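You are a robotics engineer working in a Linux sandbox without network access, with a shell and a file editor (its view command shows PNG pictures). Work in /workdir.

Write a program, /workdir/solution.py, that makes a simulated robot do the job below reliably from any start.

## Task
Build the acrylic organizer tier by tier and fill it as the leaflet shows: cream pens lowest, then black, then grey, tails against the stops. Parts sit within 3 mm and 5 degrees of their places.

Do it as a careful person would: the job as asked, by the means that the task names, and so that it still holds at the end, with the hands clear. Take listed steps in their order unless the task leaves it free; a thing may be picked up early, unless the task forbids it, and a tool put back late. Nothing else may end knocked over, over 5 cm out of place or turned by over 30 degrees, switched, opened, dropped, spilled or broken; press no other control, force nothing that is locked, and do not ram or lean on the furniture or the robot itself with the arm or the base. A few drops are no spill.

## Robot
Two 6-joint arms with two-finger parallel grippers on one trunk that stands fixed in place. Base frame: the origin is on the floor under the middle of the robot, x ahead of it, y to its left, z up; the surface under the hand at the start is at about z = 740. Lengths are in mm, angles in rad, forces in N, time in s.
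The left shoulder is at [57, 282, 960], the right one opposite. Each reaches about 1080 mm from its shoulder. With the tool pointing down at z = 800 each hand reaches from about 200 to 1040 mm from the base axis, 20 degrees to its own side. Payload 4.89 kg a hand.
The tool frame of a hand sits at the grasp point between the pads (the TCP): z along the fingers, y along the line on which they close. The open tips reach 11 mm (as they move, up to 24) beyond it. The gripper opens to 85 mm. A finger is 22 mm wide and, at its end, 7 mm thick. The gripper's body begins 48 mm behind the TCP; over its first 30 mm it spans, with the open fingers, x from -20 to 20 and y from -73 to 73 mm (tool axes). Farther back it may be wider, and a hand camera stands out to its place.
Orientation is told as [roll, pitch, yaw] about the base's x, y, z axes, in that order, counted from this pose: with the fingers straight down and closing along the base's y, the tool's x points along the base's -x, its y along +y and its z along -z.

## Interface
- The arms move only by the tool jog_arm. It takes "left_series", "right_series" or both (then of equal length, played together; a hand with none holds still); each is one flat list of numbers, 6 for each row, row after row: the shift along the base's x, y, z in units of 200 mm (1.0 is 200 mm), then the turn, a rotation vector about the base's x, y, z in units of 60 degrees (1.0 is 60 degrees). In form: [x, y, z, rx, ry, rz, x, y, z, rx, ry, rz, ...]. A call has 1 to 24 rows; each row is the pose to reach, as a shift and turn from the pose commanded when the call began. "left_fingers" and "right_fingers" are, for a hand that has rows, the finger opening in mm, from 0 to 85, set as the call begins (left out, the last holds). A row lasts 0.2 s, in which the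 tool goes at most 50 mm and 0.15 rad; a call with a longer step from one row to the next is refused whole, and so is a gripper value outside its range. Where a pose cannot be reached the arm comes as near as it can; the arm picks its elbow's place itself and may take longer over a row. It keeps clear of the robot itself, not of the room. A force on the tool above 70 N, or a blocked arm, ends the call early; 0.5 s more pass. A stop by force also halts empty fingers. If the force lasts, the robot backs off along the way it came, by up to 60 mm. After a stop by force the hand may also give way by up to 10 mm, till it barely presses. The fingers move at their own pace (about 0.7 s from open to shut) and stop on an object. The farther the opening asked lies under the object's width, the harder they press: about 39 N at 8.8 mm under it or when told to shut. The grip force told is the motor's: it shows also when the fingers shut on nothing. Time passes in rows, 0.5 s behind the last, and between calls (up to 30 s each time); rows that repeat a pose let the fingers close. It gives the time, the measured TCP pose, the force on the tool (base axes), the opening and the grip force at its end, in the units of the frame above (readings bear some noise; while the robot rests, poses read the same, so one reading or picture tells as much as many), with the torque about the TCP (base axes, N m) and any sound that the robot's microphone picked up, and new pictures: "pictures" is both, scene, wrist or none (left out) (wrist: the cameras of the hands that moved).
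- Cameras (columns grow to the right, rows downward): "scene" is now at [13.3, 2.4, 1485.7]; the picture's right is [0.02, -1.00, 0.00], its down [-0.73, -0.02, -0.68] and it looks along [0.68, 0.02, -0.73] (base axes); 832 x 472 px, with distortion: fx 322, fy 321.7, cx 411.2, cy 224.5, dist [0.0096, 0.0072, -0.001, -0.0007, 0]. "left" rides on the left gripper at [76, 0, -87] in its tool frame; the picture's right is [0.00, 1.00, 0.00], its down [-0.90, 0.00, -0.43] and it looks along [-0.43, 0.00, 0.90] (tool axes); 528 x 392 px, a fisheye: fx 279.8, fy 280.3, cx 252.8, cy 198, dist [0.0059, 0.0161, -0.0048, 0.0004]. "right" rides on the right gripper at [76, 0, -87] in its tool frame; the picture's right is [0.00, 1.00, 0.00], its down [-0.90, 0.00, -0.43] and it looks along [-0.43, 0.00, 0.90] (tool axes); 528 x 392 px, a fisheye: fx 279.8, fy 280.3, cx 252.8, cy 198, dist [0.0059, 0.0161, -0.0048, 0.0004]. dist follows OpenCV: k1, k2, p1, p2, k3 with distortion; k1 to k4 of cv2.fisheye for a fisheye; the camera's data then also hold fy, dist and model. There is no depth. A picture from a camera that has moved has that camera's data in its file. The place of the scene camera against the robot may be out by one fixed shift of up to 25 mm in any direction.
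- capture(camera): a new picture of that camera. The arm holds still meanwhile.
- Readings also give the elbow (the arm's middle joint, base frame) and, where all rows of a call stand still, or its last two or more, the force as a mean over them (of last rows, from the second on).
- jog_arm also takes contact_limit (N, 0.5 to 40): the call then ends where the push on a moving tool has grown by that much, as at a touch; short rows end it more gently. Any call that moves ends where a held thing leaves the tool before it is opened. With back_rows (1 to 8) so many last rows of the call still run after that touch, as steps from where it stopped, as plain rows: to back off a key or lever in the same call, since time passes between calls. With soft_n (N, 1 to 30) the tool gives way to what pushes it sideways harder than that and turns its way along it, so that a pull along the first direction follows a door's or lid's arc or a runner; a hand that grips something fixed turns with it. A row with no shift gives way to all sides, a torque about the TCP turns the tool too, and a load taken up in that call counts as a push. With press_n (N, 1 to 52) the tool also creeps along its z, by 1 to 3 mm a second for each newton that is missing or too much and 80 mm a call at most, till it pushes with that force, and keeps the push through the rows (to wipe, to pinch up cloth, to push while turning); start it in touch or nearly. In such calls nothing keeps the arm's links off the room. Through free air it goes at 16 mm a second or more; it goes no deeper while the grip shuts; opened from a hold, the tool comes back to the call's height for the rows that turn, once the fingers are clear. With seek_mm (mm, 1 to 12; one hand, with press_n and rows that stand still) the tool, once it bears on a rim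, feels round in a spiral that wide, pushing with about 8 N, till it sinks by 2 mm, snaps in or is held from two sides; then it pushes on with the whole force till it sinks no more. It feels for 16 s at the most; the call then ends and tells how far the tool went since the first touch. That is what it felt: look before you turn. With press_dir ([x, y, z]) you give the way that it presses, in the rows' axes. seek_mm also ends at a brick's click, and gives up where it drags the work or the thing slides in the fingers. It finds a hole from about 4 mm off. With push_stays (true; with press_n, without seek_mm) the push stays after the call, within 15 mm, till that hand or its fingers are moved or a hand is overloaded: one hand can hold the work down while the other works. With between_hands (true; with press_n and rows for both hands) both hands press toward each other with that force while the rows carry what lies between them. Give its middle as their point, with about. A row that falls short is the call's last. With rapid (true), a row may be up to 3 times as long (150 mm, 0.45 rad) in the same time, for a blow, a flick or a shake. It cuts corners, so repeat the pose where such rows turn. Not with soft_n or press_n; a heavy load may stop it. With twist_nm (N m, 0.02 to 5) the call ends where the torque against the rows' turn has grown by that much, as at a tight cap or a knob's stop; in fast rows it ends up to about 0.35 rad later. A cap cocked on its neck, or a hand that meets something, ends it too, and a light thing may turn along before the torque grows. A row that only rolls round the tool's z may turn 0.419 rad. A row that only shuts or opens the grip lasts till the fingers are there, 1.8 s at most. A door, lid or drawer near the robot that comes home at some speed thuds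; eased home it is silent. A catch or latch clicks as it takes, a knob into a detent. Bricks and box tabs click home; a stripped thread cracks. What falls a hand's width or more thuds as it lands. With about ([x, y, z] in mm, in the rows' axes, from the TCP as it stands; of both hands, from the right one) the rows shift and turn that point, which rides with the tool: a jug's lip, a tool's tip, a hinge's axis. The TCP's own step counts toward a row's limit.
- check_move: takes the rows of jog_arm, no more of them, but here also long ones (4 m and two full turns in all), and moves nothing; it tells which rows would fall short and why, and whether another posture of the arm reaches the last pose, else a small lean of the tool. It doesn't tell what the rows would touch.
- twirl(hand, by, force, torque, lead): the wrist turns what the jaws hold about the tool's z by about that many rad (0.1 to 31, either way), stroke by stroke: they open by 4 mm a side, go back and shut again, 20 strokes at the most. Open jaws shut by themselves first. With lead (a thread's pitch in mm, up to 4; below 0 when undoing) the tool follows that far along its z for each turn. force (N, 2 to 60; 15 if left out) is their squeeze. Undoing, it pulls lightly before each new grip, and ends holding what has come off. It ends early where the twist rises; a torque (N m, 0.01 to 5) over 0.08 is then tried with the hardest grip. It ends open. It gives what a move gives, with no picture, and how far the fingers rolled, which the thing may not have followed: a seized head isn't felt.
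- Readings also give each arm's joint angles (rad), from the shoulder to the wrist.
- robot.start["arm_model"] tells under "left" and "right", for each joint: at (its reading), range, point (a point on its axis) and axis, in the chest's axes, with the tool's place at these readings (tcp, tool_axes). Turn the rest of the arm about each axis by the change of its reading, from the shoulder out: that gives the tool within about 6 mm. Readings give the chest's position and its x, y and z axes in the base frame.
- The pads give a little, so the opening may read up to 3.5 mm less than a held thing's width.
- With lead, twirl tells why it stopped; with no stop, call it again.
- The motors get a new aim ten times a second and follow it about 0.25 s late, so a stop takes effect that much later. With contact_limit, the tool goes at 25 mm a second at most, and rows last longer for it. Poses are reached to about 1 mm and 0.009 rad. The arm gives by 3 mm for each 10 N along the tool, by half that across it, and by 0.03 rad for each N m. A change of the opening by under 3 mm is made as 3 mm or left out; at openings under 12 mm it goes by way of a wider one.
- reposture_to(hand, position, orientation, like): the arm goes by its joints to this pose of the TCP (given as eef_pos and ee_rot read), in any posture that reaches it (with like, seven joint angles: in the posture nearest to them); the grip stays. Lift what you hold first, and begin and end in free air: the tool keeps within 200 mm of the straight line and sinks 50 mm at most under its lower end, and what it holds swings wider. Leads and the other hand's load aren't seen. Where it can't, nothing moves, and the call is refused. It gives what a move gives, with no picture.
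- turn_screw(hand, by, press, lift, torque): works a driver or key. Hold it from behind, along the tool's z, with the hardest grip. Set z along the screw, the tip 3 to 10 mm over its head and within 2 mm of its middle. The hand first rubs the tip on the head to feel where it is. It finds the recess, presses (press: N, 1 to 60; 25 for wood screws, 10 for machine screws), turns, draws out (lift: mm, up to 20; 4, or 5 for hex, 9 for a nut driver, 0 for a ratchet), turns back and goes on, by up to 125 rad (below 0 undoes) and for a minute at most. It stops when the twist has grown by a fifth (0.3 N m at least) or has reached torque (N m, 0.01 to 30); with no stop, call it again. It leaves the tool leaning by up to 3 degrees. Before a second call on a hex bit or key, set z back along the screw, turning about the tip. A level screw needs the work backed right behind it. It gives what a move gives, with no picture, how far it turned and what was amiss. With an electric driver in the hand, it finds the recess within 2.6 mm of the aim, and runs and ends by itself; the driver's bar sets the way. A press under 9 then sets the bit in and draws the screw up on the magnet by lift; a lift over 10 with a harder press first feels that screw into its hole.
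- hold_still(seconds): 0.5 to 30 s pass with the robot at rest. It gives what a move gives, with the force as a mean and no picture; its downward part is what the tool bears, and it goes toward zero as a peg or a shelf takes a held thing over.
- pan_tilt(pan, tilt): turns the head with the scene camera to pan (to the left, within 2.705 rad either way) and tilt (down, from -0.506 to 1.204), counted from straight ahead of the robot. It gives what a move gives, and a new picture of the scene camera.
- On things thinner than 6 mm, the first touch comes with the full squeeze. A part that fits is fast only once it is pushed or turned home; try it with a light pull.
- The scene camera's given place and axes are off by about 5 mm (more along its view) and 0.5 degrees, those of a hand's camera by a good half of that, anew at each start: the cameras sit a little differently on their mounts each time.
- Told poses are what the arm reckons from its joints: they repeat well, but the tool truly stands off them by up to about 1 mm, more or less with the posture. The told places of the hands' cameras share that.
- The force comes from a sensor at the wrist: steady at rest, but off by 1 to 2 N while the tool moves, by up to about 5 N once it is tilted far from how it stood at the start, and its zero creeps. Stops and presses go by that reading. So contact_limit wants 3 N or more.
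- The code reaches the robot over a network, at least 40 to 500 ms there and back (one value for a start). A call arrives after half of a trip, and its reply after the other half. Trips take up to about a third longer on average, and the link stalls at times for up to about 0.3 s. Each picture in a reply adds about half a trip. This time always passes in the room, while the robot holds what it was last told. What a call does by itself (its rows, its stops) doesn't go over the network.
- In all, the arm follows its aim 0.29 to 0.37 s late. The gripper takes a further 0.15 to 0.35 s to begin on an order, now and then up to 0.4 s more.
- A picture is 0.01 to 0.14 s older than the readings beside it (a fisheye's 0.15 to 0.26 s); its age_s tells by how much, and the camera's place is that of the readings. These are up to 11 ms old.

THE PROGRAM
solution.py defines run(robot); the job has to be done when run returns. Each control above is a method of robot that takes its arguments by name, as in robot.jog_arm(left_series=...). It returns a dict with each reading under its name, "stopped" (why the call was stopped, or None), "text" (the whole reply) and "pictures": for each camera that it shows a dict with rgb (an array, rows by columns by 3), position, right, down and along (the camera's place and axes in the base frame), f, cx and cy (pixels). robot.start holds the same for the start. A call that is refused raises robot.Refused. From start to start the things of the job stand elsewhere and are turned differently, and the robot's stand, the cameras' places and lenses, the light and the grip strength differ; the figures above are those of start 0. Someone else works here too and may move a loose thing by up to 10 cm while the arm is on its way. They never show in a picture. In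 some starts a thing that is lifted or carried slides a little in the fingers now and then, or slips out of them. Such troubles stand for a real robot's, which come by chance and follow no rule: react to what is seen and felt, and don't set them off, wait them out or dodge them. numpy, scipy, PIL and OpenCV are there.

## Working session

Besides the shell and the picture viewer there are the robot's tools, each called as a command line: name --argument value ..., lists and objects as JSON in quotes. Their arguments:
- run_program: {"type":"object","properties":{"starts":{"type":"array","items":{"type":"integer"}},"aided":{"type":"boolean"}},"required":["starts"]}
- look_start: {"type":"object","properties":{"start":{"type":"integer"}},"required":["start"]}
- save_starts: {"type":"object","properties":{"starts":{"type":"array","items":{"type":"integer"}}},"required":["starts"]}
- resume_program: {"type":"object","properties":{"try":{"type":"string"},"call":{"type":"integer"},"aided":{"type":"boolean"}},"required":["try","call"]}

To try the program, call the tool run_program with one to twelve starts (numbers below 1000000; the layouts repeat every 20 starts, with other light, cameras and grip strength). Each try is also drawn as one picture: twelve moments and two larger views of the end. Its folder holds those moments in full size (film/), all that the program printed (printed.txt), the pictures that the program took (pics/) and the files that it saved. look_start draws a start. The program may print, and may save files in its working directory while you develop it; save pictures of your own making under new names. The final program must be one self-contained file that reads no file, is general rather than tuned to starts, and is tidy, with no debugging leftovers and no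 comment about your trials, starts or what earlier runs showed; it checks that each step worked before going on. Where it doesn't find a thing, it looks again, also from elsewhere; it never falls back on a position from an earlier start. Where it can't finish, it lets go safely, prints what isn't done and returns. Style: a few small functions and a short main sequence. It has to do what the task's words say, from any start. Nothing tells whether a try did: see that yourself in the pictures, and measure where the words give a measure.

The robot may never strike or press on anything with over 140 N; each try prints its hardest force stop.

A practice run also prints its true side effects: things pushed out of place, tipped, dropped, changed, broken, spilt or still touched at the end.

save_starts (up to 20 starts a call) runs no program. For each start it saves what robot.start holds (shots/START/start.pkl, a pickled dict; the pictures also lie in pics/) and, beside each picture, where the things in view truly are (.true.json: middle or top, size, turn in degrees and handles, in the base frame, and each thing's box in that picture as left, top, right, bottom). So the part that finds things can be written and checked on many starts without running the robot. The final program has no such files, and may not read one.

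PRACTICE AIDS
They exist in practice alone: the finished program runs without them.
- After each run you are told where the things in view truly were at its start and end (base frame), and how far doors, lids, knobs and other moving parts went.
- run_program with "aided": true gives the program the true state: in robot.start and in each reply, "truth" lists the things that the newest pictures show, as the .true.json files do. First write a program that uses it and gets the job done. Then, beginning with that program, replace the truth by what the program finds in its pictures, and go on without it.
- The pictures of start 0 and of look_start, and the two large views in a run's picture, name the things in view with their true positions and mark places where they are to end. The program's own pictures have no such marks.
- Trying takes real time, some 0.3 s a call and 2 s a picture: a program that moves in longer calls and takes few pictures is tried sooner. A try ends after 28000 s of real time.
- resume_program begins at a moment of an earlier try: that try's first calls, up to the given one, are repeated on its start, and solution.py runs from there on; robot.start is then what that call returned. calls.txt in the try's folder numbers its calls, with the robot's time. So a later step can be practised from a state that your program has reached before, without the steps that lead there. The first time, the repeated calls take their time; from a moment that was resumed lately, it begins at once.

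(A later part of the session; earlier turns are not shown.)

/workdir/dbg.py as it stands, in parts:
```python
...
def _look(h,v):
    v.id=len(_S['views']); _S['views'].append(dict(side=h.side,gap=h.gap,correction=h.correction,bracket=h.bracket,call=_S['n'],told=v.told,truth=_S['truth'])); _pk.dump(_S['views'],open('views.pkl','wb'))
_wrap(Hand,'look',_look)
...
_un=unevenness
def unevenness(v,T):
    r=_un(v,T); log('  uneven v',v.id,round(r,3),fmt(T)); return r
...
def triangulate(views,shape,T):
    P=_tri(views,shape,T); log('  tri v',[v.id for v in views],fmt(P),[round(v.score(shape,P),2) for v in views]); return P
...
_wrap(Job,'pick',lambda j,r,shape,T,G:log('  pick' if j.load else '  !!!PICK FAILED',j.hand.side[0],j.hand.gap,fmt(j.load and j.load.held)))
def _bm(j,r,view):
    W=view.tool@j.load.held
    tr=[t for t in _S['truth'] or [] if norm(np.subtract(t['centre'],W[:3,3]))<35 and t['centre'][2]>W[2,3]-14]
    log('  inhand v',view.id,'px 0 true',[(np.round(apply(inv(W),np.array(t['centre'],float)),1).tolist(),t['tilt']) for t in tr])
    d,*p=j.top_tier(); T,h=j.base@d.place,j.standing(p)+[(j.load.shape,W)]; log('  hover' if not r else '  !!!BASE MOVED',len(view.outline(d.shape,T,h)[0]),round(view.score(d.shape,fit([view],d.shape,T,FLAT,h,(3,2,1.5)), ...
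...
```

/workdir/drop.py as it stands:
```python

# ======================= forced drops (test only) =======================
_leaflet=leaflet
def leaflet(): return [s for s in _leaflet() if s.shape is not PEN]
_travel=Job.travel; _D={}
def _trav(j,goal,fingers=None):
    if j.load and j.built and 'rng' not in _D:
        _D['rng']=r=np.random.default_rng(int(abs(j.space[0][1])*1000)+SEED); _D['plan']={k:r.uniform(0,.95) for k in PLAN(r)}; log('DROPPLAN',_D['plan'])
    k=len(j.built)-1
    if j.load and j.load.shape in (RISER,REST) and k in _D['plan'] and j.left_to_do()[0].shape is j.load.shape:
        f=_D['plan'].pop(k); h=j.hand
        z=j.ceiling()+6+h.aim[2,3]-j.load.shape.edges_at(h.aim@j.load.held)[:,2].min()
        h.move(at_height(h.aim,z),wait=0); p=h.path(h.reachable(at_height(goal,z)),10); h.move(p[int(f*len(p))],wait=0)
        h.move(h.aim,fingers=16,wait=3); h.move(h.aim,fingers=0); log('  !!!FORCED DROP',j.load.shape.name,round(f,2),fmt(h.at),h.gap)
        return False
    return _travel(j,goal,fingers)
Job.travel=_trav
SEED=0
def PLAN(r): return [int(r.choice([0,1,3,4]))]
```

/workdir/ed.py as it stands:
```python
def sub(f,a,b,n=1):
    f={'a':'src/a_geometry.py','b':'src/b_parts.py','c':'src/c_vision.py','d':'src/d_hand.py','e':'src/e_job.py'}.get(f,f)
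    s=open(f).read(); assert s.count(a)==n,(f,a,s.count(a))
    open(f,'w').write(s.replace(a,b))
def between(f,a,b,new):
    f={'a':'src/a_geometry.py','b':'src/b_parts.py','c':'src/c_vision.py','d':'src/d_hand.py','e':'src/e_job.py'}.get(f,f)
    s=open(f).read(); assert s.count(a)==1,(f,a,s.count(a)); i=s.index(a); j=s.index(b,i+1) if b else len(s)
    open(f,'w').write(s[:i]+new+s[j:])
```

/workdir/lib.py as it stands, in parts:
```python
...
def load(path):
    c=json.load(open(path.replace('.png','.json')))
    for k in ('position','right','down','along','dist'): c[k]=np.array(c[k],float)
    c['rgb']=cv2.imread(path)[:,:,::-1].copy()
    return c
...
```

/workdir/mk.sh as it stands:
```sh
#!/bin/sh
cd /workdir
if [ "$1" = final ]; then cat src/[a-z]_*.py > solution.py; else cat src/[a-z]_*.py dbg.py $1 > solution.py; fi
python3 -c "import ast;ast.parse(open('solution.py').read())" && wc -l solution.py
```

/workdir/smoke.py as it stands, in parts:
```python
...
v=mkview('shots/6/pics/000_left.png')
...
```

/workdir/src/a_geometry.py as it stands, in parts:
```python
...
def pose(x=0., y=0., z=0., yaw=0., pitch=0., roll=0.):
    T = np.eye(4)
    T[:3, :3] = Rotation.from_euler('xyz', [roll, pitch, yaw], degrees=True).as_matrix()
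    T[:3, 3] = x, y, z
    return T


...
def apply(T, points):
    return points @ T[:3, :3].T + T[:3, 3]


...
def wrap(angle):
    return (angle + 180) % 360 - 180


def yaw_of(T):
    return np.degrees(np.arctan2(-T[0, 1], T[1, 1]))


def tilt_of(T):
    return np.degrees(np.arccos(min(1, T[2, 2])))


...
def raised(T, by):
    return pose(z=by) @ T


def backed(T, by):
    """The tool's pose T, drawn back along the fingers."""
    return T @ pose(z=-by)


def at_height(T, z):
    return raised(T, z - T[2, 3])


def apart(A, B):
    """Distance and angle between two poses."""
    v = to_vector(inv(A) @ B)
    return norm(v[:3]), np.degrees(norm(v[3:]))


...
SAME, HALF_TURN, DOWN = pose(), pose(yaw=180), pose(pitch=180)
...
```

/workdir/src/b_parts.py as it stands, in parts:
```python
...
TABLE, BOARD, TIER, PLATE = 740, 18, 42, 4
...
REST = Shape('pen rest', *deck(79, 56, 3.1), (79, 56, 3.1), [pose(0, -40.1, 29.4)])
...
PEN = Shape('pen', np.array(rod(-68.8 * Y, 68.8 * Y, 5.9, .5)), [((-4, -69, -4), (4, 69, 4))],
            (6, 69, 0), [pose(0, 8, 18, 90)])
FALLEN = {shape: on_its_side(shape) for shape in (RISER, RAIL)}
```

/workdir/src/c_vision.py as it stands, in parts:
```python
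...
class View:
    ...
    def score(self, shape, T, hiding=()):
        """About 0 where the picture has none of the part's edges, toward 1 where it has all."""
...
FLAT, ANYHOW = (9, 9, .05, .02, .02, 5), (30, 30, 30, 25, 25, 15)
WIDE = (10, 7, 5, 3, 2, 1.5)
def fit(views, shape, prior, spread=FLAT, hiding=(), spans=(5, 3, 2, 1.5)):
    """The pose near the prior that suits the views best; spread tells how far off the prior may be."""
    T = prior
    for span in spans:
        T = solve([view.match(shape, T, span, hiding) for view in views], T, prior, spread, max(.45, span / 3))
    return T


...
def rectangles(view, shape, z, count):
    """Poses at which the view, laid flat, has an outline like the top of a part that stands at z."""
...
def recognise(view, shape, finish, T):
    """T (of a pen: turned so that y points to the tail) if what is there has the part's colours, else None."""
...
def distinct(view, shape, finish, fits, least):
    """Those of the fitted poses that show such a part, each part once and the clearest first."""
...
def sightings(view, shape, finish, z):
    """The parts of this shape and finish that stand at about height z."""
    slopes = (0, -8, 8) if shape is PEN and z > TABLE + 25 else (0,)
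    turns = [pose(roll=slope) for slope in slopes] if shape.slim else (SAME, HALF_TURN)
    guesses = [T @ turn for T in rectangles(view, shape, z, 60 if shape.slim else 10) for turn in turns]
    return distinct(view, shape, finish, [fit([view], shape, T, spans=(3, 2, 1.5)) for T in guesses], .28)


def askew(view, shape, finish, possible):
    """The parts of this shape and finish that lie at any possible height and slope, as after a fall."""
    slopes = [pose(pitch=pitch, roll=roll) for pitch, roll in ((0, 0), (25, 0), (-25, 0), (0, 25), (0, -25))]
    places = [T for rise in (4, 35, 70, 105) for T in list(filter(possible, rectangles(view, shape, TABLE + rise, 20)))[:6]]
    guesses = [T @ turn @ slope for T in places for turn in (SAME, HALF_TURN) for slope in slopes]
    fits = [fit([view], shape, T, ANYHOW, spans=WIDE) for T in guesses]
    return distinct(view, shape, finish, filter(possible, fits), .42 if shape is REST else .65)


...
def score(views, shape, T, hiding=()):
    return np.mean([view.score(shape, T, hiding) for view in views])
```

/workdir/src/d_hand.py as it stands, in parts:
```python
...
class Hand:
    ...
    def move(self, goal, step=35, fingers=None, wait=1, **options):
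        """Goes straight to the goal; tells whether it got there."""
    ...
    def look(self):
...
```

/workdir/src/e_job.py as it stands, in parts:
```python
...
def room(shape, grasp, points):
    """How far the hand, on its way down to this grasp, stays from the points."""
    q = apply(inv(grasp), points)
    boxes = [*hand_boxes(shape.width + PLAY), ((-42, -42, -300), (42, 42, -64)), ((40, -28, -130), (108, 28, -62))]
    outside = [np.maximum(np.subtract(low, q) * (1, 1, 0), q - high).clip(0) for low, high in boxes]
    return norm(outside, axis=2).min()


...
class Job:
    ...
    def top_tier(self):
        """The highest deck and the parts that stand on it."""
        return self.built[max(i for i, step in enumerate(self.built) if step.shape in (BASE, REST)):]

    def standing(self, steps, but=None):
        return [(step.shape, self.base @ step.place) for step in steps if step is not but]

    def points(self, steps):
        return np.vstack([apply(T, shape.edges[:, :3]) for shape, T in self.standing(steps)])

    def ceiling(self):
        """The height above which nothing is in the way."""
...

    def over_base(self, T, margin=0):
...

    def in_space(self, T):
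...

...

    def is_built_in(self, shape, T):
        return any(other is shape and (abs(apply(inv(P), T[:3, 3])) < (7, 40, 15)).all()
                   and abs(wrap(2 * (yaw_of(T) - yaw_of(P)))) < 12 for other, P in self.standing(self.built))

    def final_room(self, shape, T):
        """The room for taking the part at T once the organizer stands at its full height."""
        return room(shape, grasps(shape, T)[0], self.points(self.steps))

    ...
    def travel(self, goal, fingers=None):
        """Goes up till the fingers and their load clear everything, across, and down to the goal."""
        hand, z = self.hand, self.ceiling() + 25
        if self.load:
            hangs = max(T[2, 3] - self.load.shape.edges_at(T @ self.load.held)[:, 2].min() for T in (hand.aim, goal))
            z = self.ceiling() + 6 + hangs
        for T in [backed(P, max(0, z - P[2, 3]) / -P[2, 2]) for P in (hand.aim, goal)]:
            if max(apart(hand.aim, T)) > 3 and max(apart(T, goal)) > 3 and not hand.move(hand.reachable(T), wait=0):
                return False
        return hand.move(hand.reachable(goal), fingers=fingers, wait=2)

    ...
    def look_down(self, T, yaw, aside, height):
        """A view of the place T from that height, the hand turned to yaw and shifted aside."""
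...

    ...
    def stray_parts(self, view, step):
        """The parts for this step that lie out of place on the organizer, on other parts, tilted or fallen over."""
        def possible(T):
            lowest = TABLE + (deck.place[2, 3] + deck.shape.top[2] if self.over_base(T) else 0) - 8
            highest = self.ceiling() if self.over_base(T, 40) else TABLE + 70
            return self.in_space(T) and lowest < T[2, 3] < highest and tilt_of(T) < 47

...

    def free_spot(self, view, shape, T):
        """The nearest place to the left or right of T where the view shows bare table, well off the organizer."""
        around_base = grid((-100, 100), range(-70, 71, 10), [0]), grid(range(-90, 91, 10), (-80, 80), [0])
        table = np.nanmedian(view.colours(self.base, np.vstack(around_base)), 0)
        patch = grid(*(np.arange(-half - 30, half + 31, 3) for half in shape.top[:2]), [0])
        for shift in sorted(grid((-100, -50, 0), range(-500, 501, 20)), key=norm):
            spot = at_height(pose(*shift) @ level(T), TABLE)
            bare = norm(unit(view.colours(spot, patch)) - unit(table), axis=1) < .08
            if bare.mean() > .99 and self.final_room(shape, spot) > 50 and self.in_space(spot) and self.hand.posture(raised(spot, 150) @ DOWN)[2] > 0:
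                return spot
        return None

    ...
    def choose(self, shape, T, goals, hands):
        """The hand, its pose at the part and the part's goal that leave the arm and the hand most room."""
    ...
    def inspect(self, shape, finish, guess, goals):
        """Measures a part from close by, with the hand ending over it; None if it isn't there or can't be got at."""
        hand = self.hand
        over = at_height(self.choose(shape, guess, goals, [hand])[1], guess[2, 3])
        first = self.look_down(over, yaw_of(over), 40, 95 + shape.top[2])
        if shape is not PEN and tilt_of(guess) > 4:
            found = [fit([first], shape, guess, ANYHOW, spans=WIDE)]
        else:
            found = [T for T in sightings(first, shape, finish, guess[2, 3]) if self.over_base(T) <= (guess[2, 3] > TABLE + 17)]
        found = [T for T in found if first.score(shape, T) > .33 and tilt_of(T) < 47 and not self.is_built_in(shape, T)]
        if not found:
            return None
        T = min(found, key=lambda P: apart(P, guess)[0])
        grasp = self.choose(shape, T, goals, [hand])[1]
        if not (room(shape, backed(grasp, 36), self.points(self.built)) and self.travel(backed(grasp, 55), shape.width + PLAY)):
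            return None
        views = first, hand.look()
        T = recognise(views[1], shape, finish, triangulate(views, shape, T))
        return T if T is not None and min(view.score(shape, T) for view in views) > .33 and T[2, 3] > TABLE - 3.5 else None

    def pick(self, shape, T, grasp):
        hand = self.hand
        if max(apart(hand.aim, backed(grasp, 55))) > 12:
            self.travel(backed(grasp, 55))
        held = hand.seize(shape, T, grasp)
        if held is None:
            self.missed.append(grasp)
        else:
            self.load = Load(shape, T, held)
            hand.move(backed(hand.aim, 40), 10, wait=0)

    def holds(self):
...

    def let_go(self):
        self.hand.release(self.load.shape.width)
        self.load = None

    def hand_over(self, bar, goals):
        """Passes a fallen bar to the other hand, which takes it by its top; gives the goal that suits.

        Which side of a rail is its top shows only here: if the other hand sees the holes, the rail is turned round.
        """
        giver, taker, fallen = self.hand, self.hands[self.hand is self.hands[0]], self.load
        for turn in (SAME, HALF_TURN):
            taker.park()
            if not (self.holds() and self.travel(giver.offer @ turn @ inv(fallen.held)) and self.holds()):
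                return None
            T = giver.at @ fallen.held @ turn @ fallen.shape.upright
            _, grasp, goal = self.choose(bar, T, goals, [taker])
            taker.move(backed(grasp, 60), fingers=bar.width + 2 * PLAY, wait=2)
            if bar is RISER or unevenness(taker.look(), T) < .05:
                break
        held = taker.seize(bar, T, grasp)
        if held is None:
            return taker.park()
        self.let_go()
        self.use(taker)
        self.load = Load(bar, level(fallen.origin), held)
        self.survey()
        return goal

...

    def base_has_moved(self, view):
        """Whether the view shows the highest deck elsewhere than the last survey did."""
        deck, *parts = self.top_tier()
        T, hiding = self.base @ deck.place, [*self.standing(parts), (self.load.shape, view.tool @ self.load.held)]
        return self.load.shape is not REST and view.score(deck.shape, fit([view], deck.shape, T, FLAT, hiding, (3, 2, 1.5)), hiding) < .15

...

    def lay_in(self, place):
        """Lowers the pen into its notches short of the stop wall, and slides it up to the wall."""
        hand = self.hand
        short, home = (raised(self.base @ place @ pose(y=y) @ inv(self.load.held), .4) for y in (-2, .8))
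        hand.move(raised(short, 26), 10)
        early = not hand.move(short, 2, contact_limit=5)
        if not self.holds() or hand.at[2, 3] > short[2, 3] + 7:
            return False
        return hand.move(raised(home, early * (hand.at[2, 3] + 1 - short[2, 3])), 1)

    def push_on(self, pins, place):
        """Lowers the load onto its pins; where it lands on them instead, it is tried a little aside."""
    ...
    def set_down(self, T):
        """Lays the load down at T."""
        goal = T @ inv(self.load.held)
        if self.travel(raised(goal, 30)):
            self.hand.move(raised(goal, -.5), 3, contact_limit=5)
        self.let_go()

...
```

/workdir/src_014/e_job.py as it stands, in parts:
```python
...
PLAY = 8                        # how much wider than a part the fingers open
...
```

```bash
cd /workdir && python3 - <<'E'
from ed import *
sub('e',"z = self.ceiling() + 6 + hangs","z = self.ceiling() + 15 + hangs")
sub('e',"if self.travel(raised(goal, 30)):","if self.travel(raised(goal, 36)):")
between('e',"        hand = self.hand\n        over = at_height","    def pick(",'''        hand, least = self.hand, .35 if shape is PEN else .5
        over = at_height(self.choose(shape, guess, goals, [hand])[1], guess[2, 3])
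        first = self.look_down(over, yaw_of(over), 40, 95 + shape.top[2])
        if shape is not PEN and tilt_of(guess) > 4:
            found = [fit([first], shape, guess, ANYHOW, spans=WIDE)]
        else:
            found = sightings(first, shape, finish, guess[2, 3])
        found = [T for T in found if first.score(shape, T) > .9 * least and self.may_lie(shape, T)]
        if not found:
            return None
        T = min(found, key=lambda P: apart(P, guess)[0])
        grasp = self.choose(shape, T, goals, [hand])[1]
        if not room(shape, backed(grasp, 36), self.points(self.built)):
            return None
        self.travel(backed(grasp, 55), shape.width + PLAY)
        views = first, hand.look()
        T = recognise(views[1], shape, finish, triangulate(views, shape, T))
        return T if T is not None and score(views, shape, T) > least and self.may_lie(shape, T) else None

''')
between('e',"    def is_built_in(","    def final_room(",'''    def may_lie(self, shape, T):
        """Whether a loose part can lie at T: within reach from above, and not where one is built in."""
        deck = self.top_tier()[0]
        lowest = TABLE + (deck.place[2, 3] + deck.shape.top[2] if self.over_base(T) else 0) - 5
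        highest = self.ceiling() if self.over_base(T, 40) else TABLE + 70
        built_in = any(other is shape and (abs(apply(inv(P), T[:3, 3])) < (7, 40, 15)).all()
                       and abs(wrap(2 * (yaw_of(T) - yaw_of(P)))) < 12 for other, P in self.standing(self.built))
        return self.in_space(T) and lowest < T[2, 3] < highest and tilt_of(T) < 47 and not built_in

''')
between('e',"        def possible(T):","    def free_spot(",'''        shape, finish, found = step.shape, step.finish, []
        if shape in FALLEN:
            found += [(FALLEN[shape], T) for T in askew(view, FALLEN[shape], finish, self.may_lie)]
        if shape is not PEN:
            found += [(shape, T) for T in askew(view, shape, finish, self.may_lie) if tilt_of(T) > 4 or T[2, 3] > TABLE + 15]
        on_deck = sightings(view, shape, finish, (self.base @ step.place)[2, 3])
        found += [(shape, T) for T in on_deck if self.over_base(T, 40) and self.may_lie(shape, T)]
        return sorted(found, key=lambda part: -view.score(*part))

''')
between('c',"def askew(","def unevenness(",'''def askew(view, shape, finish, may_lie):
    """The parts of this shape and finish that lie at any height and slope, as after a fall."""
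    slopes = [pose(pitch=pitch, roll=roll) for pitch, roll in ((0, 0), (25, 0), (-25, 0), (0, 25), (0, -25))]
    layers = [[T for T in rectangles(view, shape, TABLE + rise, 20) if may_lie(shape, T)] for rise in (4, 35, 70, 105)]
    guesses = [T @ turn @ slope for layer in layers for T in layer[:6] for turn in (SAME, HALF_TURN) for slope in slopes]
    fits = [fit([view], shape, T, ANYHOW, spans=WIDE) for T in guesses]
    return distinct(view, shape, finish, [T for T in fits if may_lie(shape, T)], .42 if shape is REST else .65)


''')
between('e',"    def base_has_moved(","    def lay_in(",'''    def base_has_moved(self):
        """Whether the highest deck, as far as the load lets it be seen, is no longer where it was surveyed."""
        view, (deck, *parts) = self.hand.look(), self.top_tier()
        hiding = [*self.standing(parts), (self.load.shape, view.tool @ self.load.held)]
        T = fit([view], deck.shape, self.base @ deck.place, FLAT, hiding, (3, 2, 1.5))
        return self.load.shape.slim and view.score(deck.shape, T, hiding) < .15

    def seat(self, step, turn):
        """Brings the load to its place and feels it home; tells whether it got there."""
        place = step.place @ turn
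        if not self.carry(raised(self.base @ place, 28)) or self.base_has_moved():
            return False
        return self.lay_in(place) if step.shape is PEN else self.push_on(step.pins, place)

''')
sub('e','''    def let_go(self):''','''    def carry(self, T):
        """Brings the load to T; tells whether it is there and still held."""
        return self.holds() and self.travel(T @ inv(self.load.held)) and self.holds()

    def let_go(self):''')
sub('e',"if not (self.holds() and self.travel(giver.offer @ turn @ inv(fallen.held)) and self.holds()):","if not self.carry(giver.offer @ turn):")
sub('e','''        goal = T @ inv(self.load.held)
        if self.travel(raised(goal, 36)):
            self.hand.move(raised(goal, -.5), 3, contact_limit=5)
''','''        if self.carry(raised(T, 36)):
            self.hand.move(raised(T, -.5) @ inv(self.load.held), 3, contact_limit=5)
''')
sub('dbg.py','''def _bm(j,r,view):
''','''def _bm(j,r):
    view=_S['last']
''')
sub('dbg.py',"v.id=len(_S['views']);","_S['last']=v; v.id=len(_S['views']);")
sub('drop.py',"z=j.ceiling()+6+","z=j.ceiling()+15+")
sub('drop.py',"h.move(h.aim,fingers=16,wait=3); h.move(h.aim,fingers=0);","h.move(h.aim,fingers=16,wait=3); h.move(raised(h.aim,30),wait=0); h.move(h.aim,fingers=0);")
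E
python3 smoke.py; sed -n '/def stray_parts/,/def free_spot/p' src/e_job.py
```

```text
base [566.77, 161.95, 747.35, 0.31, -0.45, -89.42]
rail [(664, 296, 0.72), (525, 296, 0.61)] 4.5
riser [(665, 333, 0.74), (526, 369, 0.72), (665, 369, 0.7), (526, 333, 0.63)] 4.4
pen rest [(526, 478, 0.55), (664, 478, 0.54)] 2.3
pen [] 5.4
undefined set() unused {'run', '__init__'}
attrs? set()
    def stray_parts(self, view, step):
        """The parts for this step that lie out of place on the organizer, on other parts, tilted or fallen over."""
        shape, finish, found = step.shape, step.finish, []
        if shape in FALLEN:
            found += [(FALLEN[shape], T) for T in askew(view, FALLEN[shape], finish, self.may_lie)]
        if shape is not PEN:
            found += [(shape, T) for T in askew(view, shape, finish, self.may_lie) if tilt_of(T) > 4 or T[2, 3] > TABLE + 15]
        on_deck = sightings(view, shape, finish, (self.base @ step.place)[2, 3])
        found += [(shape, T) for T in on_deck if self.over_base(T, 40) and self.may_lie(shape, T)]
        return sorted(found, key=lambda part: -view.score(*part))

    def free_spot(self, view, shape, T):
```

```bash
cd /workdir && python3 - <<'E'
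from ed import *
sub('e',"""        if not room(shape, backed(grasp, 36), self.points(self.built)):
            return None
        self.travel(backed(grasp, 55), shape.width + PLAY)
""","""        clear = room(shape, backed(grasp, 36), self.points(self.built)) > 0
        if not (clear and self.travel(backed(grasp, 55), shape.width + PLAY)):
            return None
""")
sub('e',"< (7, 40, 15)).all()","< (7, 40, 25)).all()")
E
python3 smoke.py | tail -2; ./mk.sh; rm -rf src_018; cp -r src src_018
```

```text
undefined set() unused {'__init__', 'run'}
attrs? set()
1141 solution.py
```

run_program --starts '[4012,4013,4014,4015,4016,4017,4018,4019,4020,4021,4022,4023]' --aided true

```text
start 4012: the program ran to its end; ended at 1193 s after 591 calls; force stops 0; side effects: none; picture: runs/018_start4012/film.png
truly, at the start (base frame, mm): organizer base middle [539.0, 38.0, 760.0], turned 19.0 degrees; sign pen middle [472.0, -195.0, 756.0], turned 90.0 degrees; sign pen middle [628.0, -112.0, 756.0], turned -90.0 degrees; sign pen middle [627.0, -252.0, 756.0], turned 90.0 degrees; sign pen middle [472.0, -139.0, 756.0], turned 90.0 degrees; acrylic riser middle [449.0, 309.0, 769.0], turned -96.0 degrees; acrylic riser middle [585.0, 295.0, 769.0], turned -96.0 degrees; acrylic pen rest middle [461.0, 417.0, 757.0], turned -96.0 degrees; technical pen middle [472.0, -111.0, 756.0], turned 90.0 degrees; technical pen middle [628.0, -168.0, 756.0], turned 90.0 degrees; technical pen middle [472.0, -223.0, 756.0], turned -90.0 degrees; technical pen middle [628.0, -224.0, 756.0], turned 90.0 degrees; acrylic riser middle [446.0, 273.0, 769.0], turned -96.0 degrees; acrylic riser middle [581.0, 259.0, 769.0], turned -96.0 degrees; acrylic pen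 rest middle [596.0, 402.0, 757.0], turned -96.0 degrees; calligraphy pen middle [472.0, -167.0, 756.0], turned 90.0 degrees
truly, at the end (base frame, mm): organizer base middle [539.0, 38.0, 760.0], turned 19.0 degrees; sign pen middle [557.0, 21.0, 777.0], turned -162.0 degrees; sign pen middle [532.0, 15.0, 776.0], turned -161.0 degrees; sign pen middle [582.0, 31.0, 777.0], turned -161.0 degrees; sign pen middle [508.0, 5.0, 777.0], turned -160.0 degrees; acrylic riser middle [604.0, 60.0, 825.0], turned -161.0 degrees; acrylic riser middle [605.0, 60.0, 783.0], turned -161.0 degrees; acrylic pen rest middle [538.0, 38.0, 809.0], turned 19.0 degrees; technical pen middle [507.0, 6.0, 819.0], turned -162.0 degrees; technical pen middle [532.0, 14.0, 819.0], turned -155.0 degrees; technical pen middle [556.0, 23.0, 818.0], turned -162.0 degrees; technical pen middle [581.0, 31.0, 819.0], turned -159.0 degrees; acrylic riser middle [472.0, 14.0, 825.0], turned -161.0 degrees; acrylic riser middle [472.0, 15.0, 783.0], turned -161.0 degrees; acrylic pen rest middle [538.0, 37.0, 851.0], turned 19.0 degrees; calligraphy pen middle [508.0, 5.0, 861.0], turned -162.0 degrees

start 4013: the program ran to its end; ended at 1282 s after 587 calls; force stops 0; side effects: none; picture: runs/018_start4013/film.png
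truly, at the start (base frame, mm): organizer base middle [541.0, 113.0, 760.0], turned 88.0 degrees; sign pen middle [502.0, -144.0, 756.0], turned 89.0 degrees; sign pen middle [659.0, -62.0, 756.0], turned -91.0 degrees; sign pen middle [657.0, -202.0, 756.0], turned 89.0 degrees; sign pen middle [502.0, -88.0, 756.0], turned 89.0 degrees; acrylic riser middle [531.0, 357.0, 769.0], turned -87.0 degrees; acrylic riser middle [666.0, 364.0, 769.0], turned -87.0 degrees; acrylic pen rest middle [524.0, 464.0, 757.0], turned -87.0 degrees; technical pen middle [503.0, -60.0, 756.0], turned 89.0 degrees; technical pen middle [658.0, -118.0, 756.0], turned 89.0 degrees; technical pen middle [501.0, -172.0, 756.0], turned -91.0 degrees; technical pen middle [657.0, -174.0, 756.0], turned 89.0 degrees; acrylic riser middle [533.0, 321.0, 769.0], turned -87.0 degrees; acrylic riser middle [668.0, 329.0, 769.0], turned -87.0 degrees; acrylic pen rest middle [660.0, 472.0, 757.0], turned -87.0 degrees; calligraphy pen middle [502.0, -116.0, 756.0], turned 89.0 degrees
truly, at the end (base frame, mm): organizer base middle [541.0, 113.0, 760.0], turned 88.0 degrees; sign pen middle [561.0, 125.0, 776.0], turned -89.0 degrees; sign pen middle [559.0, 99.0, 776.0], turned -88.0 degrees; sign pen middle [562.0, 151.0, 776.0], turned -92.0 degrees; sign pen middle [559.0, 73.0, 776.0], turned -89.0 degrees; acrylic riser middle [539.0, 42.0, 825.0], turned -92.0 degrees; acrylic riser middle [543.0, 182.0, 825.0], turned -92.0 degrees; acrylic pen rest middle [542.0, 112.0, 809.0], turned 88.0 degrees; technical pen middle [559.0, 72.0, 818.0], turned -89.0 degrees; technical pen middle [560.0, 99.0, 818.0], turned -88.0 degrees; technical pen middle [562.0, 124.0, 818.0], turned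 -89.0 degrees; technical pen middle [562.0, 150.0, 818.0], turned -92.0 degrees; acrylic riser middle [539.0, 42.0, 783.0], turned -92.0 degrees; acrylic riser middle [543.0, 182.0, 783.0], turned -92.0 degrees; acrylic pen rest middle [541.0, 112.0, 851.0], turned 88.0 degrees; calligraphy pen middle [558.0, 72.0, 860.0], turned -93.0 degrees

start 4014: the program ran to its end; ended at 1128 s after 559 calls; force stops 0; side effects: none; picture: runs/018_start4014/film.png
truly, at the start (base frame, mm): organizer base middle [525.0, -22.0, 760.0], turned -166.0 degrees; sign pen middle [464.0, -270.0, 756.0], turned 91.0 degrees; sign pen middle [618.0, -183.0, 756.0], turned -89.0 degrees; sign pen middle [620.0, -323.0, 756.0], turned 91.0 degrees; sign pen middle [463.0, -214.0, 756.0], turned 91.0 degrees; acrylic riser middle [476.0, 271.0, 769.0], turned -93.0 degrees; acrylic riser middle [611.0, 265.0, 769.0], turned -93.0 degrees; acrylic pen rest middle [480.0, 379.0, 757.0], turned -93.0 degrees; technical pen middle [462.0, -186.0, 756.0], turned 91.0 degrees; technical pen middle [619.0, -239.0, 756.0], turned 91.0 degrees; technical pen middle [464.0, -298.0, 756.0], turned -89.0 degrees; technical pen middle [620.0, -295.0, 756.0], turned 91.0 degrees; acrylic riser middle [474.0, 235.0, 769.0], turned -93.0 degrees; acrylic riser middle [610.0, 229.0, 769.0], turned -93.0 degrees; acrylic pen rest middle [616.0, 373.0, 757.0], turned -93.0 degrees; calligraphy pen middle [463.0, -242.0, 756.0], turned 91.0 degrees
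truly, at the end (base frame, mm): organizer base middle [527.0, -21.0, 760.0], turned -167.0 degrees; sign pen middle [510.0, -6.0, 776.0], turned 14.0 degrees; sign pen middle [535.0, 1.0, 776.0], turned 12.0 degrees; sign pen middle [484.0, -12.0, 776.0], turned 13.0 degrees; sign pen middle [560.0, 6.0, 776.0], turned 12.0 degrees; acrylic riser middle [595.0, -5.0, 825.0], turned 13.0 degrees; acrylic riser middle [459.0, -37.0, 783.0], turned 13.0 degrees; acrylic pen rest middle [528.0, -21.0, 851.0], turned -167.0 degrees; technical pen middle [561.0, 6.0, 818.0], turned 12.0 degrees; technical pen middle [536.0, 0.0, 818.0], turned 14.0 degrees; technical pen middle [511.0, -4.0, 818.0], turned 12.0 degrees; technical pen middle [486.0, -11.0, 818.0], turned 14.0 degrees; acrylic riser middle [459.0, -37.0, 825.0], turned 13.0 degrees; acrylic riser middle [595.0, -5.0, 783.0], turned 13.0 degrees; acrylic pen rest middle [527.0, -21.0, 809.0], turned -167.0 degrees; calligraphy pen middle [562.0, 6.0, 860.0], turned 13.0 degrees

start 4015: the program ran to its end; ended at 1134 s after 557 calls; force stops 0; side effects: none; picture: runs/018_start4015/film.png
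truly, at the start (base frame, mm): organizer base middle [620.0, -52.0, 760.0], turned 175.0 degrees; sign pen middle [472.0, -303.0, 756.0], turned 90.0 degrees; sign pen middle [628.0, -218.0, 756.0], turned -90.0 degrees; sign pen middle [629.0, -358.0, 756.0], turned 90.0 degrees; sign pen middle [472.0, -247.0, 756.0], turned 90.0 degrees; acrylic riser middle [467.0, 220.0, 769.0], turned -93.0 degrees; acrylic riser middle [603.0, 213.0, 769.0], turned -93.0 degrees; acrylic pen rest middle [472.0, 328.0, 757.0], turned -93.0 degrees; technical pen middle [472.0, -219.0, 756.0], turned 90.0 degrees; technical pen middle [628.0, -274.0, 756.0], turned 90.0 degrees; technical pen middle [472.0, -331.0, 756.0], turned -90.0 degrees; technical pen middle [628.0, -330.0, 756.0], turned 90.0 degrees; acrylic riser middle [465.0, 184.0, 769.0], turned -93.0 degrees; acrylic riser middle [601.0, 177.0, 769.0], turned -93.0 degrees; acrylic pen rest middle [608.0, 321.0, 757.0], turned -93.0 degrees; calligraphy pen middle [472.0, -275.0, 756.0], turned 90.0 degrees
truly, at the end (base frame, mm): organizer base middle [620.0, -52.0, 760.0], turned 175.0 degrees; sign pen middle [609.0, -32.0, 776.0], turned -6.0 degrees; sign pen middle [661.0, -37.0, 776.0], turned -5.0 degrees; sign pen middle [583.0, -29.0, 776.0], turned -6.0 degrees; sign pen middle [635.0, -34.0, 776.0], turned -6.0 degrees; acrylic riser middle [690.0, -59.0, 825.0], turned -6.0 degrees; acrylic riser middle [550.0, -45.0, 783.0], turned -6.0 degrees; acrylic pen rest middle [621.0, -52.0, 851.0], turned 174.0 degrees; technical pen middle [661.0, -38.0, 818.0], turned -8.0 degrees; technical pen middle [636.0, -34.0, 818.0], turned -7.0 degrees; technical pen middle [584.0, -28.0, 819.0], turned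 -6.0 degrees; technical pen middle [609.0, -32.0, 818.0], turned -2.0 degrees; acrylic riser middle [551.0, -44.0, 825.0], turned -6.0 degrees; acrylic riser middle [690.0, -59.0, 783.0], turned -6.0 degrees; acrylic pen rest middle [621.0, -52.0, 809.0], turned 174.0 degrees; calligraphy pen middle [636.0, -35.0, 860.0], turned -2.0 degrees

start 4016: the program ran to its end; ended at 1167 s after 558 calls; force stops 0; side effects: none; picture: runs/018_start4016/film.png
truly, at the start (base frame, mm): organizer base middle [644.0, 68.0, 760.0], turned -22.0 degrees; sign pen middle [561.0, -184.0, 756.0], turned 85.0 degrees; sign pen middle [724.0, -115.0, 756.0], turned -95.0 degrees; sign pen middle [711.0, -255.0, 756.0], turned 85.0 degrees; sign pen middle [566.0, -128.0, 756.0], turned 85.0 degrees; acrylic riser middle [558.0, 309.0, 769.0], turned -86.0 degrees; acrylic riser middle [694.0, 319.0, 769.0], turned -86.0 degrees; acrylic pen rest middle [551.0, 417.0, 757.0], turned -86.0 degrees; technical pen middle [569.0, -101.0, 756.0], turned 85.0 degrees; technical pen middle [719.0, -171.0, 756.0], turned 85.0 degrees; technical pen middle [559.0, -212.0, 756.0], turned -95.0 degrees; technical pen middle [714.0, -227.0, 756.0], turned 85.0 degrees; acrylic riser middle [561.0, 273.0, 769.0], turned -86.0 degrees; acrylic riser middle [696.0, 283.0, 769.0], turned -86.0 degrees; acrylic pen rest middle [686.0, 426.0, 757.0], turned -86.0 degrees; calligraphy pen middle [564.0, -156.0, 756.0], turned 85.0 degrees
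truly, at the end (base frame, mm): organizer base middle [643.0, 68.0, 760.0], turned -22.0 degrees; sign pen middle [623.0, 55.0, 776.0], turned 161.0 degrees; sign pen middle [647.0, 45.0, 777.0], turned 160.0 degrees; sign pen middle [672.0, 35.0, 777.0], turned 158.0 degrees; sign pen middle [599.0, 65.0, 777.0], turned 159.0 degrees; acrylic riser middle [708.0, 43.0, 825.0], turned 159.0 degrees; acrylic riser middle [577.0, 94.0, 825.0], turned 159.0 degrees; acrylic pen rest middle [642.0, 69.0, 809.0], turned -22.0 degrees; technical pen middle [599.0, 66.0, 818.0], turned 157.0 degrees; technical pen middle [623.0, 56.0, 818.0], turned 160.0 degrees; technical pen middle [672.0, 35.0, 819.0], turned 158.0 degrees; technical pen middle [647.0, 47.0, 818.0], turned 165.0 degrees; acrylic riser middle [578.0, 94.0, 783.0], turned 158.0 degrees; acrylic riser middle [708.0, 43.0, 783.0], turned 159.0 degrees; acrylic pen rest middle [642.0, 68.0, 851.0], turned -21.0 degrees; calligraphy pen middle [598.0, 64.0, 860.0], turned 158.0 degrees

start 4017: the program ran to its end; ended at 1263 s after 614 calls; force stops 0; side effects: none; picture: runs/018_start4017/film.png
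truly, at the start (base frame, mm): organizer base middle [616.0, 74.0, 760.0], turned 137.0 degrees; sign pen middle [622.0, -187.0, 756.0], turned 90.0 degrees; sign pen middle [778.0, -103.0, 756.0], turned -90.0 degrees; sign pen middle [778.0, -243.0, 756.0], turned 90.0 degrees; sign pen middle [622.0, -131.0, 756.0], turned 90.0 degrees; acrylic riser middle [628.0, 308.0, 769.0], turned -86.0 degrees; acrylic riser middle [763.0, 318.0, 769.0], turned -86.0 degrees; acrylic pen rest middle [620.0, 416.0, 757.0], turned -86.0 degrees; technical pen middle [622.0, -103.0, 756.0], turned 90.0 degrees; technical pen middle [778.0, -159.0, 756.0], turned 90.0 degrees; technical pen middle [622.0, -215.0, 756.0], turned -90.0 degrees; technical pen middle [778.0, -215.0, 756.0], turned 90.0 degrees; acrylic riser middle [630.0, 272.0, 769.0], turned -86.0 degrees; acrylic riser middle [766.0, 282.0, 769.0], turned -86.0 degrees; acrylic pen rest middle [756.0, 426.0, 757.0], turned -86.0 degrees; calligraphy pen middle [622.0, -159.0, 756.0], turned 90.0 degrees
truly, at the end (base frame, mm): organizer base middle [617.0, 72.0, 760.0], turned 137.0 degrees; sign pen middle [622.0, 95.0, 777.0], turned -44.0 degrees; sign pen middle [640.0, 77.0, 776.0], turned -42.0 degrees; sign pen middle [602.0, 113.0, 776.0], turned -44.0 degrees; sign pen middle [658.0, 59.0, 776.0], turned -43.0 degrees; acrylic riser middle [566.0, 120.0, 783.0], turned -43.0 degrees; acrylic riser middle [566.0, 119.0, 825.0], turned -43.0 degrees; acrylic pen rest middle [618.0, 72.0, 809.0], turned 137.0 degrees; technical pen middle [659.0, 58.0, 818.0], turned -45.0 degrees; technical pen middle [641.0, 77.0, 818.0], turned -41.0 degrees; technical pen middle [622.0, 95.0, 818.0], turned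 -42.0 degrees; technical pen middle [603.0, 112.0, 818.0], turned -44.0 degrees; acrylic riser middle [669.0, 24.0, 783.0], turned -43.0 degrees; acrylic riser middle [669.0, 24.0, 825.0], turned -43.0 degrees; acrylic pen rest middle [617.0, 71.0, 851.0], turned 137.0 degrees; calligraphy pen middle [658.0, 58.0, 860.0], turned -43.0 degrees

start 4018: the program ran to its end; ended at 1425 s after 693 calls; force stops 0; side effects: none; picture: runs/018_start4018/film.png
truly, at the start (base frame, mm): organizer base middle [695.0, 167.0, 760.0], turned 149.0 degrees; sign pen middle [549.0, -123.0, 756.0], turned 90.0 degrees; sign pen middle [705.0, -41.0, 756.0], turned -90.0 degrees; sign pen middle [704.0, -181.0, 756.0], turned 90.0 degrees; sign pen middle [549.0, -67.0, 756.0], turned 90.0 degrees; acrylic riser middle [556.0, 417.0, 769.0], turned -94.0 degrees; acrylic riser middle [692.0, 409.0, 769.0], turned -94.0 degrees; acrylic pen rest middle [563.0, 525.0, 757.0], turned -94.0 degrees; technical pen middle [549.0, -39.0, 756.0], turned 90.0 degrees; technical pen middle [705.0, -97.0, 756.0], turned 90.0 degrees; technical pen middle [549.0, -151.0, 756.0], turned -90.0 degrees; technical pen middle [705.0, -153.0, 756.0], turned 90.0 degrees; acrylic riser middle [554.0, 381.0, 769.0], turned -94.0 degrees; acrylic riser middle [690.0, 373.0, 769.0], turned -94.0 degrees; acrylic pen rest middle [699.0, 516.0, 757.0], turned -94.0 degrees; calligraphy pen middle [549.0, -95.0, 756.0], turned 90.0 degrees
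truly, at the end (base frame, mm): organizer base middle [696.0, 166.0, 760.0], turned 150.0 degrees; sign pen middle [671.0, 201.0, 776.0], turned -30.0 degrees; sign pen middle [739.0, 162.0, 776.0], turned -29.0 degrees; sign pen middle [694.0, 189.0, 776.0], turned -29.0 degrees; sign pen middle [716.0, 175.0, 776.0], turned -28.0 degrees; acrylic riser middle [635.0, 200.0, 825.0], turned -29.0 degrees; acrylic riser middle [635.0, 201.0, 783.0], turned -30.0 degrees; acrylic pen rest middle [696.0, 165.0, 851.0], turned 150.0 degrees; technical pen middle [717.0, 175.0, 818.0], turned -27.0 degrees; technical pen middle [739.0, 162.0, 818.0], turned -27.0 degrees; technical pen middle [672.0, 201.0, 818.0], turned -28.0 degrees; technical pen middle [694.0, 187.0, 818.0], turned -29.0 degrees; acrylic riser middle [757.0, 131.0, 825.0], turned -30.0 degrees; acrylic riser middle [756.0, 130.0, 783.0], turned -30.0 degrees; acrylic pen rest middle [696.0, 165.0, 809.0], turned 150.0 degrees; calligraphy pen middle [695.0, 188.0, 860.0], turned -29.0 degrees

start 4019: the program ran to its end; ended at 1244 s after 621 calls; force stops 0; side effects: none; picture: runs/018_start4019/film.png
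truly, at the start (base frame, mm): organizer base middle [561.0, 198.0, 760.0], turned -172.0 degrees; sign pen middle [501.0, -100.0, 756.0], turned 89.0 degrees; sign pen middle [658.0, -17.0, 756.0], turned -91.0 degrees; sign pen middle [657.0, -157.0, 756.0], turned 89.0 degrees; sign pen middle [502.0, -44.0, 756.0], turned 89.0 degrees; acrylic riser middle [527.0, 417.0, 769.0], turned -90.0 degrees; acrylic riser middle [663.0, 417.0, 769.0], turned -90.0 degrees; acrylic pen rest middle [527.0, 525.0, 757.0], turned -90.0 degrees; technical pen middle [502.0, -16.0, 756.0], turned 89.0 degrees; technical pen middle [658.0, -73.0, 756.0], turned 89.0 degrees; technical pen middle [501.0, -128.0, 756.0], turned -91.0 degrees; technical pen middle [657.0, -129.0, 756.0], turned 89.0 degrees; acrylic riser middle [527.0, 381.0, 769.0], turned -90.0 degrees; acrylic riser middle [663.0, 381.0, 769.0], turned -90.0 degrees; acrylic pen rest middle [663.0, 525.0, 757.0], turned -90.0 degrees; calligraphy pen middle [502.0, -72.0, 756.0], turned 89.0 degrees
truly, at the end (base frame, mm): organizer base middle [496.0, 202.0, 760.0], turned -171.0 degrees; sign pen middle [480.0, 218.0, 776.0], turned 9.0 degrees; sign pen middle [506.0, 223.0, 776.0], turned 9.0 degrees; sign pen middle [454.0, 214.0, 776.0], turned 9.0 degrees; sign pen middle [532.0, 227.0, 776.0], turned 9.0 degrees; acrylic riser middle [426.0, 191.0, 783.0], turned 9.0 degrees; acrylic riser middle [426.0, 192.0, 825.0], turned 8.0 degrees; acrylic pen rest middle [496.0, 202.0, 809.0], turned -172.0 degrees; technical pen middle [531.0, 226.0, 818.0], turned 8.0 degrees; technical pen middle [506.0, 222.0, 818.0], turned 7.0 degrees; technical pen middle [480.0, 219.0, 818.0], turned 7.0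 degrees; technical pen middle [455.0, 215.0, 818.0], turned 9.0 degrees; acrylic riser middle [565.0, 213.0, 783.0], turned 9.0 degrees; acrylic riser middle [565.0, 213.0, 825.0], turned 8.0 degrees; acrylic pen rest middle [496.0, 202.0, 851.0], turned -172.0 degrees; calligraphy pen middle [531.0, 227.0, 860.0], turned 8.0 degrees

start 4020: the program ran to its end; ended at 1200 s after 634 calls; force stops 0; side effects: none; picture: runs/018_start4020/film.png
truly, at the start (base frame, mm): organizer base middle [698.0, 79.0, 760.0], turned -180.0 degrees; sign pen middle [610.0, -244.0, 756.0], turned 92.0 degrees; sign pen middle [762.0, -154.0, 756.0], turned -88.0 degrees; sign pen middle [768.0, -293.0, 756.0], turned 92.0 degrees; sign pen middle [607.0, -188.0, 756.0], turned 92.0 degrees; acrylic riser middle [613.0, 272.0, 769.0], turned -91.0 degrees; acrylic riser middle [749.0, 268.0, 769.0], turned -91.0 degrees; acrylic pen rest middle [616.0, 380.0, 757.0], turned -91.0 degrees; technical pen middle [606.0, -160.0, 756.0], turned 92.0 degrees; technical pen middle [764.0, -210.0, 756.0], turned 92.0 degrees; technical pen middle [611.0, -272.0, 756.0], turned -88.0 degrees; technical pen middle [767.0, -265.0, 756.0], turned 92.0 degrees; acrylic riser middle [612.0, 236.0, 769.0], turned -91.0 degrees; acrylic riser middle [748.0, 232.0, 769.0], turned -91.0 degrees; acrylic pen rest middle [752.0, 376.0, 757.0], turned -91.0 degrees; calligraphy pen middle [608.0, -216.0, 756.0], turned 92.0 degrees
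truly, at the end (base frame, mm): organizer base middle [699.0, 79.0, 760.0], turned 180.0 degrees; sign pen middle [687.0, 100.0, 777.0], turned 1.0 degrees; sign pen middle [712.0, 99.0, 776.0], turned 3.0 degrees; sign pen middle [660.0, 99.0, 776.0], turned -1.0 degrees; sign pen middle [738.0, 98.0, 776.0], turned 0.0 degrees; acrylic riser middle [630.0, 78.0, 825.0], turned 0.0 degrees; acrylic riser middle [770.0, 79.0, 825.0], turned 0.0 degrees; acrylic pen rest middle [700.0, 78.0, 851.0], turned 180.0 degrees; technical pen middle [738.0, 98.0, 818.0], turned -1.0 degrees; technical pen middle [713.0, 99.0, 818.0], turned 1.0 degrees; technical pen middle [661.0, 98.0, 818.0], turned 0.0 degrees; technical pen middle [687.0, 98.0, 818.0], turned -1.0 degrees; acrylic riser middle [769.0, 79.0, 783.0], turned 0.0 degrees; acrylic riser middle [629.0, 79.0, 783.0], turned 0.0 degrees; acrylic pen rest middle [700.0, 79.0, 809.0], turned 180.0 degrees; calligraphy pen middle [739.0, 97.0, 860.0], turned 2.0 degrees

start 4021: the program ran to its end; ended at 1151 s after 561 calls; force stops 0; side effects: none; picture: runs/018_start4021/film.png
truly, at the start (base frame, mm): organizer base middle [506.0, 180.0, 760.0], turned 23.0 degrees; sign pen middle [450.0, -131.0, 756.0], turned 87.0 degrees; sign pen middle [610.0, -56.0, 756.0], turned -93.0 degrees; sign pen middle [602.0, -196.0, 756.0], turned 87.0 degrees; sign pen middle [453.0, -75.0, 756.0], turned 87.0 degrees; acrylic riser middle [482.0, 411.0, 769.0], turned -89.0 degrees; acrylic riser middle [618.0, 412.0, 769.0], turned -89.0 degrees; acrylic pen rest middle [481.0, 519.0, 757.0], turned -89.0 degrees; technical pen middle [455.0, -47.0, 756.0], turned 87.0 degrees;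 technical pen middle [607.0, -112.0, 756.0], turned 87.0 degrees; technical pen middle [448.0, -159.0, 756.0], turned -93.0 degrees; technical pen middle [604.0, -168.0, 756.0], turned 87.0 degrees; acrylic riser middle [483.0, 375.0, 769.0], turned -89.0 degrees; acrylic riser middle [619.0, 376.0, 769.0], turned -89.0 degrees; acrylic pen rest middle [617.0, 520.0, 757.0], turned -89.0 degrees; calligraphy pen middle [451.0, -103.0, 756.0], turned 87.0 degrees
truly, at the end (base frame, mm): organizer base middle [506.0, 180.0, 760.0], turned 23.0 degrees; sign pen middle [524.0, 167.0, 776.0], turned -157.0 degrees; sign pen middle [501.0, 157.0, 776.0], turned -158.0 degrees; sign pen middle [549.0, 176.0, 777.0], turned -157.0 degrees; sign pen middle [477.0, 146.0, 777.0], turned -155.0 degrees; acrylic riser middle [569.0, 207.0, 825.0], turned -157.0 degrees; acrylic riser middle [441.0, 151.0, 825.0], turned -157.0 degrees; acrylic pen rest middle [505.0, 178.0, 851.0], turned 23.0 degrees; technical pen middle [477.0, 146.0, 818.0], turned -158.0 degrees; technical pen middle [500.0, 156.0, 818.0], turned -156.0 degrees; technical pen middle [524.0, 166.0, 818.0], turned -153.0 degrees; technical pen middle [548.0, 177.0, 818.0], turned -157.0 degrees; acrylic riser middle [441.0, 152.0, 783.0], turned -157.0 degrees; acrylic riser middle [570.0, 207.0, 783.0], turned -157.0 degrees; acrylic pen rest middle [505.0, 179.0, 809.0], turned 23.0 degrees; calligraphy pen middle [477.0, 145.0, 860.0], turned -158.0 degrees

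start 4022: the program ran to its end; ended at 1142 s after 560 calls; force stops 0; side effects: none; picture: runs/018_start4022/film.png
truly, at the start (base frame, mm): organizer base middle [587.0, 101.0, 760.0], turned -104.0 degrees; sign pen middle [508.0, -144.0, 756.0], turned 82.0 degrees; sign pen middle [674.0, -82.0, 756.0], turned -98.0 degrees; sign pen middle [655.0, -220.0, 756.0], turned 82.0 degrees; sign pen middle [515.0, -88.0, 756.0], turned 82.0 degrees; acrylic riser middle [539.0, 364.0, 769.0], turned -90.0 degrees; acrylic riser middle [675.0, 363.0, 769.0], turned -90.0 degrees; acrylic pen rest middle [539.0, 472.0, 757.0], turned -90.0 degrees; technical pen middle [519.0, -61.0, 756.0], turned 82.0 degrees; technical pen middle [666.0, -137.0, 756.0], turned 82.0 degrees; technical pen middle [504.0, -172.0, 756.0], turned -98.0 degrees; technical pen middle [658.0, -193.0, 756.0], turned 82.0 degrees; acrylic riser middle [539.0, 328.0, 769.0], turned -90.0 degrees; acrylic riser middle [675.0, 327.0, 769.0], turned -90.0 degrees; acrylic pen rest middle [675.0, 471.0, 757.0], turned -90.0 degrees; calligraphy pen middle [511.0, -116.0, 756.0], turned 82.0 degrees
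truly, at the end (base frame, mm): organizer base middle [587.0, 102.0, 760.0], turned -104.0 degrees; sign pen middle [565.0, 95.0, 776.0], turned 78.0 degrees; sign pen middle [572.0, 120.0, 776.0], turned 77.0 degrees; sign pen middle [559.0, 69.0, 776.0], turned 76.0 degrees; sign pen middle [578.0, 145.0, 776.0], turned 77.0 degrees; acrylic riser middle [604.0, 171.0, 825.0], turned -104.0 degrees; acrylic riser middle [571.0, 35.0, 825.0], turned -104.0 degrees; acrylic pen rest middle [588.0, 103.0, 809.0], turned -104.0 degrees; technical pen middle [579.0, 145.0, 818.0], turned 77.0 degrees; technical pen middle [573.0, 120.0, 818.0], turned 78.0 degrees; technical pen middle [567.0, 95.0, 818.0], turned 78.0 degrees; technical pen middle [560.0, 70.0, 818.0], turned 76.0 degrees; acrylic riser middle [604.0, 170.0, 783.0], turned -104.0 degrees; acrylic riser middle [571.0, 35.0, 783.0], turned -104.0 degrees; acrylic pen rest middle [588.0, 103.0, 851.0], turned -104.0 degrees; calligraphy pen middle [579.0, 145.0, 860.0], turned 77.0 degrees

start 4023: the program ran to its end; ended at 2909 s after 756 calls; force stops 0; side effects: org riser0a on the floor; picture: runs/018_start4023/film.png
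truly, at the start (base frame, mm): organizer base middle [476.0, 123.0, 760.0], turned -76.0 degrees; sign pen middle [452.0, -169.0, 756.0], turned 86.0 degrees; sign pen middle [613.0, -96.0, 756.0], turned -94.0 degrees; sign pen middle [603.0, -236.0, 756.0], turned 86.0 degrees; sign pen middle [456.0, -113.0, 756.0], turned 86.0 degrees; acrylic riser middle [456.0, 377.0, 769.0], turned -95.0 degrees; acrylic riser middle [591.0, 364.0, 769.0], turned -95.0 degrees; acrylic pen rest middle [465.0, 484.0, 757.0], turned -95.0 degrees; technical pen middle [458.0, -85.0, 756.0], turned 86.0 degrees; technical pen middle [609.0, -152.0, 756.0], turned 86.0 degrees; technical pen middle [450.0, -197.0, 756.0], turned -94.0 degrees; technical pen middle [605.0, -208.0, 756.0], turned 86.0 degrees; acrylic riser middle [452.0, 341.0, 769.0], turned -95.0 degrees; acrylic riser middle [588.0, 329.0, 769.0], turned -95.0 degrees; acrylic pen rest middle [601.0, 472.0, 757.0], turned -95.0 degrees; calligraphy pen middle [454.0, -141.0, 756.0], turned 86.0 degrees
truly, at the end (base frame, mm): organizer base middle [558.0, 68.0, 760.0], turned -75.0 degrees; sign pen middle [543.0, 51.0, 776.0], turned 105.0 degrees; sign pen middle [537.0, 77.0, 776.0], turned 105.0 degrees; sign pen middle [549.0, 25.0, 776.0], turned 104.0 degrees; sign pen middle [530.0, 102.0, 776.0], turned 106.0 degrees; acrylic riser middle [-62.0, 579.0, 6.0], turned 13.0 degrees; acrylic riser middle [575.0, 0.0, 783.0], turned 104.0 degrees; acrylic pen rest middle [465.0, 484.0, 757.0], turned -95.0 degrees; technical pen middle [529.0, 101.0, 818.0], turned 102.0 degrees; technical pen middle [536.0, 76.0, 818.0], turned 102.0 degrees; technical pen middle [548.0, 26.0, 819.0], turned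 105.0 degrees; technical pen middle [543.0, 51.0, 818.0], turned 105.0 degrees; acrylic riser middle [541.0, 136.0, 825.0], turned 104.0 degrees; acrylic riser middle [541.0, 136.0, 783.0], turned 104.0 degrees; acrylic pen rest middle [558.0, 68.0, 809.0], turned -76.0 degrees; calligraphy pen middle [454.0, -141.0, 756.0], turned 86.0 degrees
Stopped: no loose acrylic riser was found.
Not done: acrylic riser at [70.  0. 60.] on the base.
```

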